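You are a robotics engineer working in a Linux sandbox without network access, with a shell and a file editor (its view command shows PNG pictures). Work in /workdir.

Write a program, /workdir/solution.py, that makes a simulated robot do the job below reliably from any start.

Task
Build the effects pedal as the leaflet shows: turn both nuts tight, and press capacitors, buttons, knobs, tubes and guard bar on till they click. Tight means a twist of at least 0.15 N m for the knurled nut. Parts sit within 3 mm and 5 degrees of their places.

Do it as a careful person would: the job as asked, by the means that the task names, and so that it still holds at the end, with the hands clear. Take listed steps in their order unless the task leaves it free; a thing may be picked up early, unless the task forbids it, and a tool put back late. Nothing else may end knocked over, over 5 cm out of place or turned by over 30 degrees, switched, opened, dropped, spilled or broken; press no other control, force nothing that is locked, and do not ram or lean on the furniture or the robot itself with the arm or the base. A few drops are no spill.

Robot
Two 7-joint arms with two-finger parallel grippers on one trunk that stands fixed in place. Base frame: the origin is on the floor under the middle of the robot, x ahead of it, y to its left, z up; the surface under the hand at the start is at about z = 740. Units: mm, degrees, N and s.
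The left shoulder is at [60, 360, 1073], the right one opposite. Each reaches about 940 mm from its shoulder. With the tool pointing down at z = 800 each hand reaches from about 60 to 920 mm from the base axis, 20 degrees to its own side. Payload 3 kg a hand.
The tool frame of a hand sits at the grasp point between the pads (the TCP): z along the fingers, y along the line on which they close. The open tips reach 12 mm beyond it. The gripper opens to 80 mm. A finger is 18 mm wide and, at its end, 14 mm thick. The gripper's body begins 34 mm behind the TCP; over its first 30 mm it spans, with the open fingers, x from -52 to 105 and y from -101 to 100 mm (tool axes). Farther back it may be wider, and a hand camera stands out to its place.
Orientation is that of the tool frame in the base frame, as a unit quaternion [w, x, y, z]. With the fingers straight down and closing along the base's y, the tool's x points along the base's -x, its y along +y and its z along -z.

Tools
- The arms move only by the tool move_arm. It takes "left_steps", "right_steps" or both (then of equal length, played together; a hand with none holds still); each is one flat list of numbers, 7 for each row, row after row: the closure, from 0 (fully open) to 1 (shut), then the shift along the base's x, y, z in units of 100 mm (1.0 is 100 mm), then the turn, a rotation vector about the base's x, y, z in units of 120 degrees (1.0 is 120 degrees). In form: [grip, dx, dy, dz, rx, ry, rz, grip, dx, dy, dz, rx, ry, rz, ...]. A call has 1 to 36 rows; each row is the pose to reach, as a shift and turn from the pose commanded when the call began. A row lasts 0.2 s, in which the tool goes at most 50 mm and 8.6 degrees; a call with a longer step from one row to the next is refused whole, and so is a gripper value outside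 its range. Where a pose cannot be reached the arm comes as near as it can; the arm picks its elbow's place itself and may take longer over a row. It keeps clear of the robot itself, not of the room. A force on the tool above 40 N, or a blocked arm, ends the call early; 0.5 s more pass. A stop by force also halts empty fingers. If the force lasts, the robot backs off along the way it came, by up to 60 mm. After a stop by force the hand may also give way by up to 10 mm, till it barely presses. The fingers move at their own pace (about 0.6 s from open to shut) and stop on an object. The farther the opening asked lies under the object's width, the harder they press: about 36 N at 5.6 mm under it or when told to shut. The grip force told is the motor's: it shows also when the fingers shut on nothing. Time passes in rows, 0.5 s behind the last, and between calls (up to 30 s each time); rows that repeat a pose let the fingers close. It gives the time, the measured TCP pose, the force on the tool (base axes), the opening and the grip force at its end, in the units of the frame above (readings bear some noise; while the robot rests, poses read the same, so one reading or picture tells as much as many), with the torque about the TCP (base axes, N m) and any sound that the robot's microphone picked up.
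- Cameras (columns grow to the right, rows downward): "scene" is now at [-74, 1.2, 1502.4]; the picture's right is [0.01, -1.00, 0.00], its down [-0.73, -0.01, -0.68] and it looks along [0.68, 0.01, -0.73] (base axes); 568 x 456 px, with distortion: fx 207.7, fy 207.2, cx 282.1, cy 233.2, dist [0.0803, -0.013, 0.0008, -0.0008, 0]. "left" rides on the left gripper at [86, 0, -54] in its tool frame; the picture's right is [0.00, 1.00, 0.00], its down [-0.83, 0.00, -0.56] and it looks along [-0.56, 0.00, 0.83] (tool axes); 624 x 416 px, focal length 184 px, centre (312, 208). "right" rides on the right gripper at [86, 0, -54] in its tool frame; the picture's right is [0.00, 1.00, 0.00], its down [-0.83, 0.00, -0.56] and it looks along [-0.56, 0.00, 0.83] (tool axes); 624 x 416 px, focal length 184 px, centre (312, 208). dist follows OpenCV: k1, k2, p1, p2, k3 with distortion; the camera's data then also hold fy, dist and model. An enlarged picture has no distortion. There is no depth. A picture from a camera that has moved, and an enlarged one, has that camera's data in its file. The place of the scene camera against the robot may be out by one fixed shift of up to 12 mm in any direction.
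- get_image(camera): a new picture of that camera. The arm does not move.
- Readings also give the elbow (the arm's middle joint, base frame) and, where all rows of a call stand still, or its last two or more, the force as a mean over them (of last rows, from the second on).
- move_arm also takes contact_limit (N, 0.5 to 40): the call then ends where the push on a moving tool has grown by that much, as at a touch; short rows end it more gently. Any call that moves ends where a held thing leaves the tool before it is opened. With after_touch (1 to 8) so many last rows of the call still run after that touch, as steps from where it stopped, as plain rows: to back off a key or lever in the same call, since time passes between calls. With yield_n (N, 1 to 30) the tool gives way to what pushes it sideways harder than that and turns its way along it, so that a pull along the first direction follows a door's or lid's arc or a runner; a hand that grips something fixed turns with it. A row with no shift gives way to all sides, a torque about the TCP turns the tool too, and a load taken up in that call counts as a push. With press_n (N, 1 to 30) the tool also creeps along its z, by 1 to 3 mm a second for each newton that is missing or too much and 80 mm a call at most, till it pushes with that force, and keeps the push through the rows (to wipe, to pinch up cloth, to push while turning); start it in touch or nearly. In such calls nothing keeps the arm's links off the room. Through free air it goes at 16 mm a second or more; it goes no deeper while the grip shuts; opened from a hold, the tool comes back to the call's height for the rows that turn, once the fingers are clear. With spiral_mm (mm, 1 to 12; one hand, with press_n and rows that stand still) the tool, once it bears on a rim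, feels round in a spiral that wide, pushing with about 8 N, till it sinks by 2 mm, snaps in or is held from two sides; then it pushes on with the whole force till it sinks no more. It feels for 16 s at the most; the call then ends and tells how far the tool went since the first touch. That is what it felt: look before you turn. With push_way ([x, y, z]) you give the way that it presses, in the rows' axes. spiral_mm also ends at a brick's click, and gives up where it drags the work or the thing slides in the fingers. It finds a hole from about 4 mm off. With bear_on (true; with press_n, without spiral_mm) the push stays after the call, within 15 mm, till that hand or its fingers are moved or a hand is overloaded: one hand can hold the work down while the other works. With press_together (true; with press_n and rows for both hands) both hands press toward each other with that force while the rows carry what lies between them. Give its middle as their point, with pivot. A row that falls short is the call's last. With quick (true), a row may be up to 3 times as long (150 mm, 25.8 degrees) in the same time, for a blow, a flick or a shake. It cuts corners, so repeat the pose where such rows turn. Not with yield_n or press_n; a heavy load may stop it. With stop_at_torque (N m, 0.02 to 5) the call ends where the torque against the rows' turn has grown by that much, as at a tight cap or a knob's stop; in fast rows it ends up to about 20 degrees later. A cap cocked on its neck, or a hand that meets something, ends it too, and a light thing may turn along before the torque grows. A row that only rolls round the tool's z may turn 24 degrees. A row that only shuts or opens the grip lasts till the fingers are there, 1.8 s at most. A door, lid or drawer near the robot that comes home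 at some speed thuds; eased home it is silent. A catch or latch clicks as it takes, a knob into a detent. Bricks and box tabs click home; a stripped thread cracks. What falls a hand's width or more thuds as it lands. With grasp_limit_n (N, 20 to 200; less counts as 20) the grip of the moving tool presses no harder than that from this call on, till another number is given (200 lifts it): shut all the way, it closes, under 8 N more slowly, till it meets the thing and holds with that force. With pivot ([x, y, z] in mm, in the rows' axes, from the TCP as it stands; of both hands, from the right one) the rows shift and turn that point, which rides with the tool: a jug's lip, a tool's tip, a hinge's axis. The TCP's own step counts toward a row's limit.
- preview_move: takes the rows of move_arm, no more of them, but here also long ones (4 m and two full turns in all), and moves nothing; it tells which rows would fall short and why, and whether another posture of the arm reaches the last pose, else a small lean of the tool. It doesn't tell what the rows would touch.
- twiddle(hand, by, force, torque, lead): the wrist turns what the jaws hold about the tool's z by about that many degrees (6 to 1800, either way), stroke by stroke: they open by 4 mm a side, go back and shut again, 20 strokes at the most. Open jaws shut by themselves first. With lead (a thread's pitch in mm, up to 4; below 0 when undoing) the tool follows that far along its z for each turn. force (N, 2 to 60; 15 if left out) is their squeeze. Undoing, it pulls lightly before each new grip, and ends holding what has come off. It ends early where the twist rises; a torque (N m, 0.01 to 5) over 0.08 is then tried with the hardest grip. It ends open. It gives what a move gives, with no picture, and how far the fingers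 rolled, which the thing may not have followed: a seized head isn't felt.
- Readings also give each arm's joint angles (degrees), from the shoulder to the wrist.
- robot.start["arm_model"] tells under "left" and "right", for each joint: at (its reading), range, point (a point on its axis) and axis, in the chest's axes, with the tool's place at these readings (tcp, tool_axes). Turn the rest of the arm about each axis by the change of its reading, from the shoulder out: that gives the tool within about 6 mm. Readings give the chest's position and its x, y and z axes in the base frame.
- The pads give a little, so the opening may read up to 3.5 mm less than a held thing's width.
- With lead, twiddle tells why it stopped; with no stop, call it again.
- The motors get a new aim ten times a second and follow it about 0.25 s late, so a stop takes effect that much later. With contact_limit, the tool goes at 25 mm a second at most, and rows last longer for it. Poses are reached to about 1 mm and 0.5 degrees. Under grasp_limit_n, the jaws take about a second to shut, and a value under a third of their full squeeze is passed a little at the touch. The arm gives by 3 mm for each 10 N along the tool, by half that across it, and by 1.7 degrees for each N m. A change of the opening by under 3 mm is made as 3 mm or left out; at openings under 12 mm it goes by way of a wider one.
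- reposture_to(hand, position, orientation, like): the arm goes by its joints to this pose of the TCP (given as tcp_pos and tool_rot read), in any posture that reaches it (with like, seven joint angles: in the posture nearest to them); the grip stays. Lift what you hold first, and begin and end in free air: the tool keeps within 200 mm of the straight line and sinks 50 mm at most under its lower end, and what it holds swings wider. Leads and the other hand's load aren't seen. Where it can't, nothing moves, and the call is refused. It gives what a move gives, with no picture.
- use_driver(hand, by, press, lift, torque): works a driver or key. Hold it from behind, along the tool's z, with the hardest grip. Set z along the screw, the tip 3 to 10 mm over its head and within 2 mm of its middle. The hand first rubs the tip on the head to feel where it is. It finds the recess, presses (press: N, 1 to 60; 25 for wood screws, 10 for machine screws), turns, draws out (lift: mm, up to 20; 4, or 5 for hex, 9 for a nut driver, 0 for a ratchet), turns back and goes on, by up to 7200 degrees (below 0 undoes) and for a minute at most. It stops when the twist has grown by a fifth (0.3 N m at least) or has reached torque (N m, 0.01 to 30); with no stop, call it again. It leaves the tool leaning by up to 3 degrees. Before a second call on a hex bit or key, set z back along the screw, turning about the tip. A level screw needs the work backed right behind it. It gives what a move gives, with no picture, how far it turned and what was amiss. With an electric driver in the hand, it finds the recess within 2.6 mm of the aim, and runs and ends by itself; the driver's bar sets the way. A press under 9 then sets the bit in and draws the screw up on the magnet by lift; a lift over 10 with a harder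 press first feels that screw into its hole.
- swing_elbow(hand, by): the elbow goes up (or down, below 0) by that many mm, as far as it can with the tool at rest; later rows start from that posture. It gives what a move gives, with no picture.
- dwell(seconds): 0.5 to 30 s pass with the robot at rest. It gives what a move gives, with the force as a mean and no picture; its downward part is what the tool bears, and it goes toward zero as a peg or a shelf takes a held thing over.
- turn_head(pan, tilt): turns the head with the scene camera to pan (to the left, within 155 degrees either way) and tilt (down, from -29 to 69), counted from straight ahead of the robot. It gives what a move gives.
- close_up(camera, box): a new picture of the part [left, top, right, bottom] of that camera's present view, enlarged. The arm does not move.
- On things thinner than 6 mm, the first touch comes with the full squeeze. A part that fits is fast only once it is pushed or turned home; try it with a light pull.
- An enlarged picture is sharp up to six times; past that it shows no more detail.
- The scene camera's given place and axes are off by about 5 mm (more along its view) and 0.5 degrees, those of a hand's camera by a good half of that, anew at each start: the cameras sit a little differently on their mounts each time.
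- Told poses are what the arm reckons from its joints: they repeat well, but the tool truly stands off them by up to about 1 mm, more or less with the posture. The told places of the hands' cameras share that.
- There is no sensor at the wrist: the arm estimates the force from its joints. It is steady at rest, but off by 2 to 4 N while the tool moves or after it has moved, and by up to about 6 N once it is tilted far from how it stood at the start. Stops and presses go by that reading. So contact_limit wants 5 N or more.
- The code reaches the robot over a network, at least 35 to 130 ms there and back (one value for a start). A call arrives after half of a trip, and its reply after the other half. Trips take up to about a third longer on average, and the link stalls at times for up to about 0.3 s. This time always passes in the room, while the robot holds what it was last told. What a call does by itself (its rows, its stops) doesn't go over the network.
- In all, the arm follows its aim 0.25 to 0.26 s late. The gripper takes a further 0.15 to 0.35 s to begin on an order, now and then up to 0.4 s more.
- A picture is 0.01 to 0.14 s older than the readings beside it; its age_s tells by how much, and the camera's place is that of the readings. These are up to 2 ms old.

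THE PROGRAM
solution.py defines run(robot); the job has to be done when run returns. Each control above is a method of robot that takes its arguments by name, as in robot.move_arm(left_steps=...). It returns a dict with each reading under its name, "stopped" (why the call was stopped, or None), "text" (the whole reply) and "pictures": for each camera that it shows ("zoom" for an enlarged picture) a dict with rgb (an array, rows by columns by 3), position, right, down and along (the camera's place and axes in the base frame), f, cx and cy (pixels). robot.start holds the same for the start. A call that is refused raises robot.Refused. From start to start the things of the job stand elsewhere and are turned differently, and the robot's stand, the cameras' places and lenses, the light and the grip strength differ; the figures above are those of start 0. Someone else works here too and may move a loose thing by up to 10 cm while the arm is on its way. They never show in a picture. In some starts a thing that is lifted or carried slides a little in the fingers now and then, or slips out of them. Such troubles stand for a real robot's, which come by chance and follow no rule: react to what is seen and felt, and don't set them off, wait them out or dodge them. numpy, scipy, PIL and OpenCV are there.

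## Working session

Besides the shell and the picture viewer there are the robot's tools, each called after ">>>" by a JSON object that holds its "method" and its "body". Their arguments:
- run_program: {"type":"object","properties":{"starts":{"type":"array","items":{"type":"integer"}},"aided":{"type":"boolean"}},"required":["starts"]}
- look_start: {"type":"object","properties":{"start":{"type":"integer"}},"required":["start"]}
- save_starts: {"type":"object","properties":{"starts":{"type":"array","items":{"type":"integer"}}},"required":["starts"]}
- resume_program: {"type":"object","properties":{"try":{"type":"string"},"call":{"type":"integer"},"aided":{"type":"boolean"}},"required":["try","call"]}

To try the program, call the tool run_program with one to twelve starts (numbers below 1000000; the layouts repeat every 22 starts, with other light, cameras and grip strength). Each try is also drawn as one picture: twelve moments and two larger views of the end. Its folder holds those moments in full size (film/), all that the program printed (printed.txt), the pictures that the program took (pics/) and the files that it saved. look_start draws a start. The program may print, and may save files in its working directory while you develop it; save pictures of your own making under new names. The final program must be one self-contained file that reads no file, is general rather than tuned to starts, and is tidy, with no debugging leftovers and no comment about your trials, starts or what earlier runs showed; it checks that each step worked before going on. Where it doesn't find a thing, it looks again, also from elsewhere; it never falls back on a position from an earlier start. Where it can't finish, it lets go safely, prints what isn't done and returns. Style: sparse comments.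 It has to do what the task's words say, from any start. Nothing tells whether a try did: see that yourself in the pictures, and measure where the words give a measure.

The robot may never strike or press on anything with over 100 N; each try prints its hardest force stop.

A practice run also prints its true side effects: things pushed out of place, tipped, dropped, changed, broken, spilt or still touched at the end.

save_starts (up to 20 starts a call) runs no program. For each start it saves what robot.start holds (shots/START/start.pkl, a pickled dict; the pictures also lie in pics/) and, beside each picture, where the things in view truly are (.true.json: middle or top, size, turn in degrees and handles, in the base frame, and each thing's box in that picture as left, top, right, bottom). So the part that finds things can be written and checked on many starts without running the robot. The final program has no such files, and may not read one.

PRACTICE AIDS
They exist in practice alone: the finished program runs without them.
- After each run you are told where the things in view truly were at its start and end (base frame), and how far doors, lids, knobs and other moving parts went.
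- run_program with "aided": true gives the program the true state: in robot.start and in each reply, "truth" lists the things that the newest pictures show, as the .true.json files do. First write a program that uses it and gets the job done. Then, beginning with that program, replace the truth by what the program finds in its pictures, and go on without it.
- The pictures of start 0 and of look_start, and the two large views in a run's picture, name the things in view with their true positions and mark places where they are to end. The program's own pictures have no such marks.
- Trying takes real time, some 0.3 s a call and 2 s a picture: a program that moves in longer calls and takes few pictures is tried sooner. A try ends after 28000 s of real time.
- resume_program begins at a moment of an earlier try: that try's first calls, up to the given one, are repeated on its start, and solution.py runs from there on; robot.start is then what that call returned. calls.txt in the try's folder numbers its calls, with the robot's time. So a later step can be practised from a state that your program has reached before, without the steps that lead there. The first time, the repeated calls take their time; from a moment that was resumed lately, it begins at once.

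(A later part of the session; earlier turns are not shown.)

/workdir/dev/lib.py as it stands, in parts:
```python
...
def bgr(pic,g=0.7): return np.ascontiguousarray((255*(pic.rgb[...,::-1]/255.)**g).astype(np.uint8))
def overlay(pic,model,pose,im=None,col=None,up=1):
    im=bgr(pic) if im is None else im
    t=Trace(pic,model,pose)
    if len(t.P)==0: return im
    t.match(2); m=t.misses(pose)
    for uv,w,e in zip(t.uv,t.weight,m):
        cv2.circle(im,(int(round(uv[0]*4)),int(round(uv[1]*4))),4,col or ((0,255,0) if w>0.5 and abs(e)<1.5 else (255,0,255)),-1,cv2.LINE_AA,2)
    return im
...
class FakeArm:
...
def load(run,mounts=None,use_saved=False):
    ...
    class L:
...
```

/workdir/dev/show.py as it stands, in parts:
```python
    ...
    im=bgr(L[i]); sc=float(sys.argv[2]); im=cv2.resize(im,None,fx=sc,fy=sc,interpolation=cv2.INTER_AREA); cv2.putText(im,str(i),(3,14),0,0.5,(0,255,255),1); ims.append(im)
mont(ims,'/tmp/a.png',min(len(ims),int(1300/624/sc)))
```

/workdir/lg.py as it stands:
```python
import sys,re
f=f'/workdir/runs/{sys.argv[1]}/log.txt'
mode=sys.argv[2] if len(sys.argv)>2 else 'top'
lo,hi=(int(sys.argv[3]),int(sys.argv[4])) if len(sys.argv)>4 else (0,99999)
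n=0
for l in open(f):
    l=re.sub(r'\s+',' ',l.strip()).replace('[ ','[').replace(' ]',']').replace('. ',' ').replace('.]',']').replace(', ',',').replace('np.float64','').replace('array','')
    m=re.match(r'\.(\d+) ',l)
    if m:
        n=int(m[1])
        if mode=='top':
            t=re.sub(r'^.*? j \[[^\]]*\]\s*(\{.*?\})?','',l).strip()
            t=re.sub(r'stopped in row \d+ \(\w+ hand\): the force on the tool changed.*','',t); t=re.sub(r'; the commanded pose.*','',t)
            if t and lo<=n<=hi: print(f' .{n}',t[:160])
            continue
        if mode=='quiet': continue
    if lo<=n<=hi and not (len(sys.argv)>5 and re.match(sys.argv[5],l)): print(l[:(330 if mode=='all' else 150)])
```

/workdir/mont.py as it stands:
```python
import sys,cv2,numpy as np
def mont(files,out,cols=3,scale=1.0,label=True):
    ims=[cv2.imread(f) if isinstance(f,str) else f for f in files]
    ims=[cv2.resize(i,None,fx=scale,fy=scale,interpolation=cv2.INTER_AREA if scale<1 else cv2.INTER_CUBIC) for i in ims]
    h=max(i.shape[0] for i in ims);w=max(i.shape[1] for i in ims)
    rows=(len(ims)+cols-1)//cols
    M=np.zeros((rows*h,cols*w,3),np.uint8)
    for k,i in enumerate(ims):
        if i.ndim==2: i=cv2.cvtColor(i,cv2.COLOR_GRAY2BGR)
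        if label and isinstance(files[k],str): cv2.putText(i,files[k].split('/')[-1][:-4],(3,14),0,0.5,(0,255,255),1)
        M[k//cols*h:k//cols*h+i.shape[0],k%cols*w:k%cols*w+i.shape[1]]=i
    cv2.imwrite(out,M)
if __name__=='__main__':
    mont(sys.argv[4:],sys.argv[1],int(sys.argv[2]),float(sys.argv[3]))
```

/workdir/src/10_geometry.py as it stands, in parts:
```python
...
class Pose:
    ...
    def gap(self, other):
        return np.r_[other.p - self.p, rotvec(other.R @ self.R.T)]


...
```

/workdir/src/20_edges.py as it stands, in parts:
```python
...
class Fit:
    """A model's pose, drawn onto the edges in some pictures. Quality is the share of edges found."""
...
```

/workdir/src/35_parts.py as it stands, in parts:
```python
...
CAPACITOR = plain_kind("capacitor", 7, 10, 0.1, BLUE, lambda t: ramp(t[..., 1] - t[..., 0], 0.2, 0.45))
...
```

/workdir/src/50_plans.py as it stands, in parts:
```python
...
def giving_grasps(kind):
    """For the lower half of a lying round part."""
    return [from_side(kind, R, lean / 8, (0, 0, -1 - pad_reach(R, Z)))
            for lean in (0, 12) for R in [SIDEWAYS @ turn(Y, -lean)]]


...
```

```bash
cd /workdir; for s in 0 2 5 9 14; do echo == $s; python lg.py 010_start$s top 0 215 'xx' | grep -E -B2 -A5 '^SLID' | grep -vE '^(pedal|member|see|marks|stock|--)' | cut -c1-120 | head -32; done
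```

```text
== 0
== 2
pick capacitor right short 0.41 [0.1 -0.1 -0.4 -0.2 0.1 0.2]
load 32 capacitor 0.17 0.38 [-0 0 -0 0 -0 0]
SLID 0.64 0.57 [-2.4 0.1 4.8 -0.1 28 -0]
handover 33 0.46 0.81 [-2.1 -0.7 -1 0.1 0 -0.1]
load 36 capacitor 0.25 0.48 [0.1 0 0.1 -0 0 -0]
== 5
pick capacitor right short -0.46 [-0 0.4 0.5 -0 0 0.4]
load 45 capacitor 0.59 0.4 [-0.1 -0 -0.1 -0 -0 0]
SLID 0.92 0.48 [-5.4 -0.4 3.3 -0.1 -9.1 0.1]
handover 46 0.49 0.78 [-0.3 -0.9 -1 -0.1 0.1 -0.1]
load 49 capacitor 0.27 0.48 [0 0 0 0 0 -0]
SLID 0.72 0.53 [-6.8 0.5 4.6 -0.4 -0.9 0]
lower capacitor above seat 4.61 [-0.4 0.2 -4.6 0.1 0.3 0.3] [-0.5 -0.1 -0.5]
pressed 10 above seat [1 -0.3 4.3] [-2.4 0.3 10.3]
 .180 the left tool went since the first touch: [-0.5,2.8,-1.0]
== 9
pick capacitor left short 0.69 [-0 0.4 -0.7 0.1 0.2 -0]
load 42 capacitor 0.21 0.38 [-0.2 -0.1 -0.3 -0 -0 0]
SLID 0.8 0.5 [-8.4 0.1 4.5 0 -19.2 -0]
handover 43 0.34 1.0 [0.2 -0.4 -0.9 0 0.2 0.1]
load 46 capacitor 0.06 0.48 [-0 0 -0 -0 -0 -0]
== 14
pick capacitor left short -0.26 [0.1 0.4 0.3 -0.1 0.4 0.5]
load 55 capacitor 0.64 0.38 [-0 0.1 -0 -0 0 -0]
SLID 0.99 0.38 [-1.8 0.4 1.1 -0 -2.3 -0.1]
handover 56 0.94 0.79 [0.7 2.9 -0.8 1 -0.5 -0.5]
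load 59 capacitor 0.17 0.47 [-0 -0 -0 0 -0 0]
pick capacitor right short -0.13 [-0.5 0.2 0.1 -0.2 0.2 -0.1]
load 65 capacitor 0.21 0.4 [-0 0 -0 0 0 0]
SLID 0.7 0.55 [-10.2 -0.2 5.8 -0 -10.5 -0.1]
handover 66 0.33 1.0 [0.7 0.4 -2.3 -0.1 -0.3 0.2]
TROUBLE the fingers shut at 0 mm on the capacitor
TROUBLE the fingers shut at 0 mm on the capacitor
TROUBLE the fingers shut at 0 mm on the capacitor
```

```bash
cd /workdir; cat > dev/mshow.py <<'E'
from lib import *
sc=float(sys.argv[1]); ims=[]
for a in sys.argv[2:]:
    run,ids=a.split(':'); L=load('/workdir/runs/'+run.replace('/','_start'),use_saved=True)
    for i in map(int,ids.split(',')):
        im=cv2.resize(bgr(L[i]),None,fx=sc,fy=sc,interpolation=cv2.INTER_AREA); cv2.putText(im,f'{run}:{i}',(3,14),0,0.45,(0,255,255),1); ims.append(im)
mont(ims,'/tmp/a.png',min(len(ims),int(1300/624/sc)))
E
python dev/mshow.py 0.5 010/2:32,33,36 010/5:45,46,49 010/9:42,43,46 010/14:55,59,65; python lg.py 010_start0 top 0 140 'pedal|member|see|marks' | grep -A12 -m1 'PLAN capac' | cut -c1-120
```

```text
PLAN capacitor [771.8 -10.9 756.1] None t 137.3
CARRY left 2.6 30 lean 15.0 to [540 20.6 756.3]
pick capacitor left short -0.47 [0.4 -0.6 0.5 0.4 -0.2 -0.1]
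TROUBLE the fingers shut at 0 mm on the capacitor
stock stand 0.87 [740 -290 749] guard 1.00 [740 -290 752] cover 0.99 [690 185 750] tube 1.11 [484 -103 760] butto 1.00 [
PLAN capacitor [755.1 37.9 756.2] None t 173.5
CARRY left 2.07 30 lean 0.01 to [540 20.6 756.3]
pick capacitor left short -1.08 [0.1 -0.3 1.1 0.2 -0 0.4]
load 42 capacitor 0.76 0.38 [-0.1 0 -0.1 -0 0 0]
PLAN capacitor [538.8 19.5 756] ('left',1.4,(24.0)) t 209.7
pick capacitor left short 0.15 [-0.1 -0.3 -0.1 -0.1 -0.1 0.2]
load 45 capacitor 0.94 0.38 [-0 -0.1 -0.1 0 -0 0]
handover 46 0.96 0.69 [0.6 -0.9 -0.9 -0.1 0.2 0.2]
```

View /tmp/a.png

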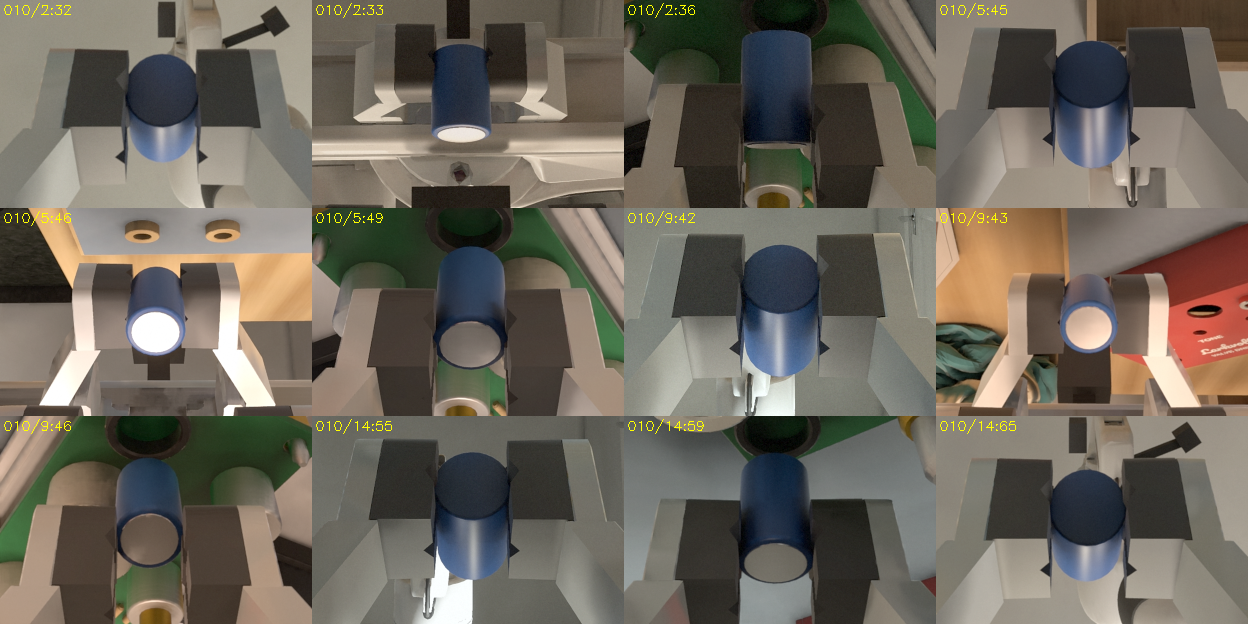

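```bash
cd /workdir; cat > dev/h1.py <<'E'
from lib import *
ims=[]
for run,i in (('010_start2',32),('010_start9',42),('010_start14',65),('010_start5',45)):
    L=load('/workdir/runs/'+run,use_saved=True); p=L[i]
    best=None
    for g in giving_grasps(CAPACITOR):
        ih=g.hold.inv
        for sp in ((.2,.1,.2,.2,.2,.2),(1,.5,1,.2,.2,.2)):
            f=Fit(CAPACITOR,ih,[p],sp,(2,1.2,.8,.5),held=True); print(run,round(f.quality,2),ih.gap(f.pose))
    ims.append(overlay(p,CAPACITOR,p.tool@giving_grasps(CAPACITOR)[0].hold.inv))
mont(ims,'/tmp/a.png',2,0.8)
E
python dev/h1.py; for s in 2 5 9; do python lg.py 010_start$s all 0 999 'xx' | grep -B7 -m1 'beside the cover' | cut -c1-200; done
```

```text
010_start2 0.11 [ 0.02  0.    0.03 -0.   -0.    0.  ]
010_start2 0.56 [-0.09  1.37  0.68  0.    0.   -0.  ]
010_start2 0.19 [ 0.    0.01 -0.    0.   -0.    0.  ]
010_start2 0.92 [-0.51  1.12 -0.88  0.   -0.01  0.02]
010_start9 0.24 [-0.21 -0.06 -0.31 -0.    0.    0.  ]
010_start9 1.0 [ 0.04  0.43 -1.31 -0.   -0.02  0.03]
010_start9 0.05 [ 0.    0.01  0.01 -0.    0.   -0.01]
010_start9 0.41 [-1.45  0.37 -1.86  0.    0.01  0.  ]
010_start14 0.15 [ 0.03 -0.01  0.04 -0.   -0.   -0.  ]
010_start14 0.51 [-0.22 -1.06  0.47  0.    0.    0.01]
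010_start14 0.13 [-0.02  0.   -0.03  0.    0.    0.  ]
010_start14 0.99 [-0.88 -0.81 -0.84 -0.01  0.02 -0.03]
010_start5 0.53 [-0.18 -0.02 -0.29  0.   -0.01  0.01]
010_start5 0.98 [-0.39 -0.45 -0.49  0.    0.   -0.04]
010_start5 0.01 [-0.  0. -0. -0. -0. -0.]
010_start5 0.44 [-1.2  -0.36 -1.65 -0.    0.01 -0.01]
see cover [51] 0.83 [638.6 186.2 750.1] [-0.5 1.5 0.5 0.1 -0.2 -0.1] tilt 0.17
.173 move l [678.5,185.4,838.7] F [1.4,-0.3,-1.3] w 33.5 j [36,36,-22,105,20,41,-176]
.174 move l [679.6,186.3,813.0] F [1.4,-0.2,-1.5] w 33.5 j [35,39,-21,104,20,39,-177]
.175 move l [678.7,185.9,813.2] F [1.6,-0.5,-1.4] w 33.5 j [35,39,-21,104,20,39,-177]
.176 move l [678.6,186.3,803.2] F [2.2,-0.5,-1.5] w 33.5 j [36,40,-21,104,22,38,-177] {'contact_limit': 7} stopped in row 6 (left hand): the force on the tool changed by as much as was asked; the comm
pick cover left short 6.55 [0.1 -0.2 -6.6 0 -0 -0.4]
.177 move l [679.0,186.4,838.6] F [1.4,-0.2,-0.1] w 33.5 j [36,36,-22,105,20,41,-177]
TROUBLE the fingers met something beside the cover
.188 move l [780.6,234.9,838.1] F [-0.5,-0.1,-1.2] w 34.2 j [-10,48,25,87,-30,42,-152]
see cover [54] 0.82 [739.4 234.1 749.8] [-0.8 -0.6 0.2 -0.2 -0.4 -0] tilt 0.09
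.190 move l [779.8,234.9,839.2] F [-0.4,-0.8,-1.3] w 34.2 j [-10,48,25,87,-29,42,-153]
.191 move l [779.5,234.5,813.0] F [0.8,0.1,-0.3] w 34.2 j [-10,51,24,87,-30,40,-152]
.192 move l [779.6,234.0,801.8] F [0.9,-1.1,0.0] w 34.2 j [-9,52,23,87,-31,38,-151] {'contact_limit': 7} stopped in row 6 (left hand): the force on the tool changed by as much as was asked; the comman
pick cover left short 4.92 [-0.2 0.3 -4.9 0 0.3 0.1]
.193 move l [778.8,234.9,838.3] F [-0.5,-1.3,-1.4] w 34.2 j [-11,48,25,88,-30,41,-152]
TROUBLE the fingers met something beside the cover
.179 move r [523.1,255.3,839.6] F [0.5,-0.2,-1.8] w 34.0 j [59,57,-9,64,9,58,-83]
.180 move r [523.6,255.1,813.5] F [0.3,0.6,-0.7] w 34.0 j [58,60,-8,62,9,58,-82]
.181 move r [522.5,255.1,813.5] F [1.0,0.4,-0.8] w 34.0 j [58,59,-8,63,9,56,-82]
.182 move r [522.6,254.3,812.6] F [0.5,1.1,-1.3] w 34.0 j [58,60,-9,63,9,57,-82]
.183 move r [523.0,255.0,803.1] F [-0.1,1.1,0.1] w 33.7 j [58,61,-8,62,9,56,-82] {'contact_limit': 7} stopped in row 5 (right hand): the force on the tool changed by as much as was asked; the commande
pick cover right short 6.04 [-0.2 -0.1 -6 -0 -0.2 0.1]
.184 move r [522.7,255.3,839.2] F [0.5,0.3,-1.9] w 34.0 j [58,57,-8,64,8,58,-82]
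TROUBLE the fingers met something beside the cover
```

View /tmp/a.png

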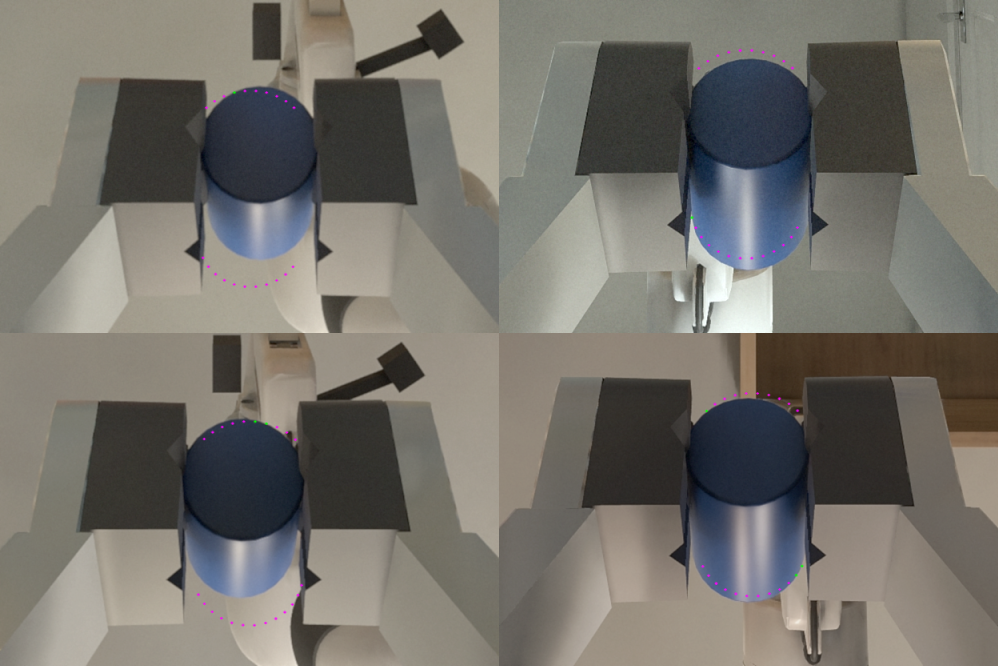

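```bash
cd /workdir; ls; ls src dev runs; wc -l src/*.py; cat build.py ed.py lg.py
```

```text
build.py
dev
ed.py
lg.py
mont.py
pics
runs
shots
solution.py
src
start0
truth.py
dev:
c1.py
e1.py
e2.py
e3.py
h1.py
k1.py
k2.py
k3.py
k4.py
lib.py
m1.py
m2.py
m3.py
m4.py
meas.py
mini.py
mounts.pkl
mshow.py
p1.py
p2.py
s1.py
s2.py
s3.py
s4.py
s5.py
show.py
v1.py
v2.py
v3.py
v4.py

runs:
003_start0
004_start0
005_start0
006_start14
007_start0
007_start1
007_start10
007_start11
007_start13
007_start17
007_start18
007_start2
007_start3
007_start8
007_start9
008_start1
008_start14
008_start5
009_start1
009_start14
009_start5
010_start0
010_start13
010_start14
010_start2
010_start5
010_start9

src:
05_dev.py
10_geometry.py
20_edges.py
30_arms.py
35_parts.py
40_sight.py
50_plans.py
60_moves.py
65_watch.py
70_job.py
   20 src/05_dev.py
  166 src/10_geometry.py
  267 src/20_edges.py
  222 src/30_arms.py
  184 src/35_parts.py
  308 src/40_sight.py
  237 src/50_plans.py
  118 src/60_moves.py
  230 src/65_watch.py
  294 src/70_job.py
 2046 total
import sys,glob,re
final='--final' in sys.argv
extra=[a for a in sys.argv[1:] if a.endswith('.py')]
out=''
for f in sorted(glob.glob('/workdir/src/*.py')):
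    if final and 'dev' in f: continue
    out+=open(f).read()
for f in extra: out+='\n'+open(f).read()
if final: out=''.join(l for l in out.splitlines(True) if '#DEV' not in l)
else: out+="\nDEV['live']=True\n"
compile(out,'solution.py','exec')
open('/workdir/solution.py','w').write(out); print(len(out.splitlines()),'lines')
def sub(f,a,b):
    f='/workdir/src/'+[x for x in __import__('os').listdir('/workdir/src') if x.startswith(f)][0]
    s=open(f).read(); assert s.count(a)==1,(f,a,s.count(a)); open(f,'w').write(s.replace(a,b))
def between(f,a,b,new):
    f='/workdir/src/'+[x for x in __import__('os').listdir('/workdir/src') if x.startswith(f)][0]
    s=open(f).read(); assert s.count(a)==1,(f,a,s.count(a)); i=s.index(a); j=s.index(b,i+len(a)) if b else len(s); open(f,'w').write(s[:i]+new+s[j:])
import sys,re
f=f'/workdir/runs/{sys.argv[1]}/log.txt'
mode=sys.argv[2] if len(sys.argv)>2 else 'top'
lo,hi=(int(sys.argv[3]),int(sys.argv[4])) if len(sys.argv)>4 else (0,99999)
n=0
for l in open(f):
    l=re.sub(r'\s+',' ',l.strip()).replace('[ ','[').replace(' ]',']').replace('. ',' ').replace('.]',']').replace(', ',',').replace('np.float64','').replace('array','')
    m=re.match(r'\.(\d+) ',l)
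    if m:
        n=int(m[1])
        if mode=='top':
            t=re.sub(r'^.*? j \[[^\]]*\]\s*(\{.*?\})?','',l).strip()
            t=re.sub(r'stopped in row \d+ \(\w+ hand\): the force on the tool changed.*','',t); t=re.sub(r'; the commanded pose.*','',t)
            if t and lo<=n<=hi: print(f' .{n}',t[:160])
            continue
        if mode=='quiet': continue
    if lo<=n<=hi and not (len(sys.argv)>5 and re.match(sys.argv[5],l)): print(l[:(330 if mode=='all' else 150)])
```

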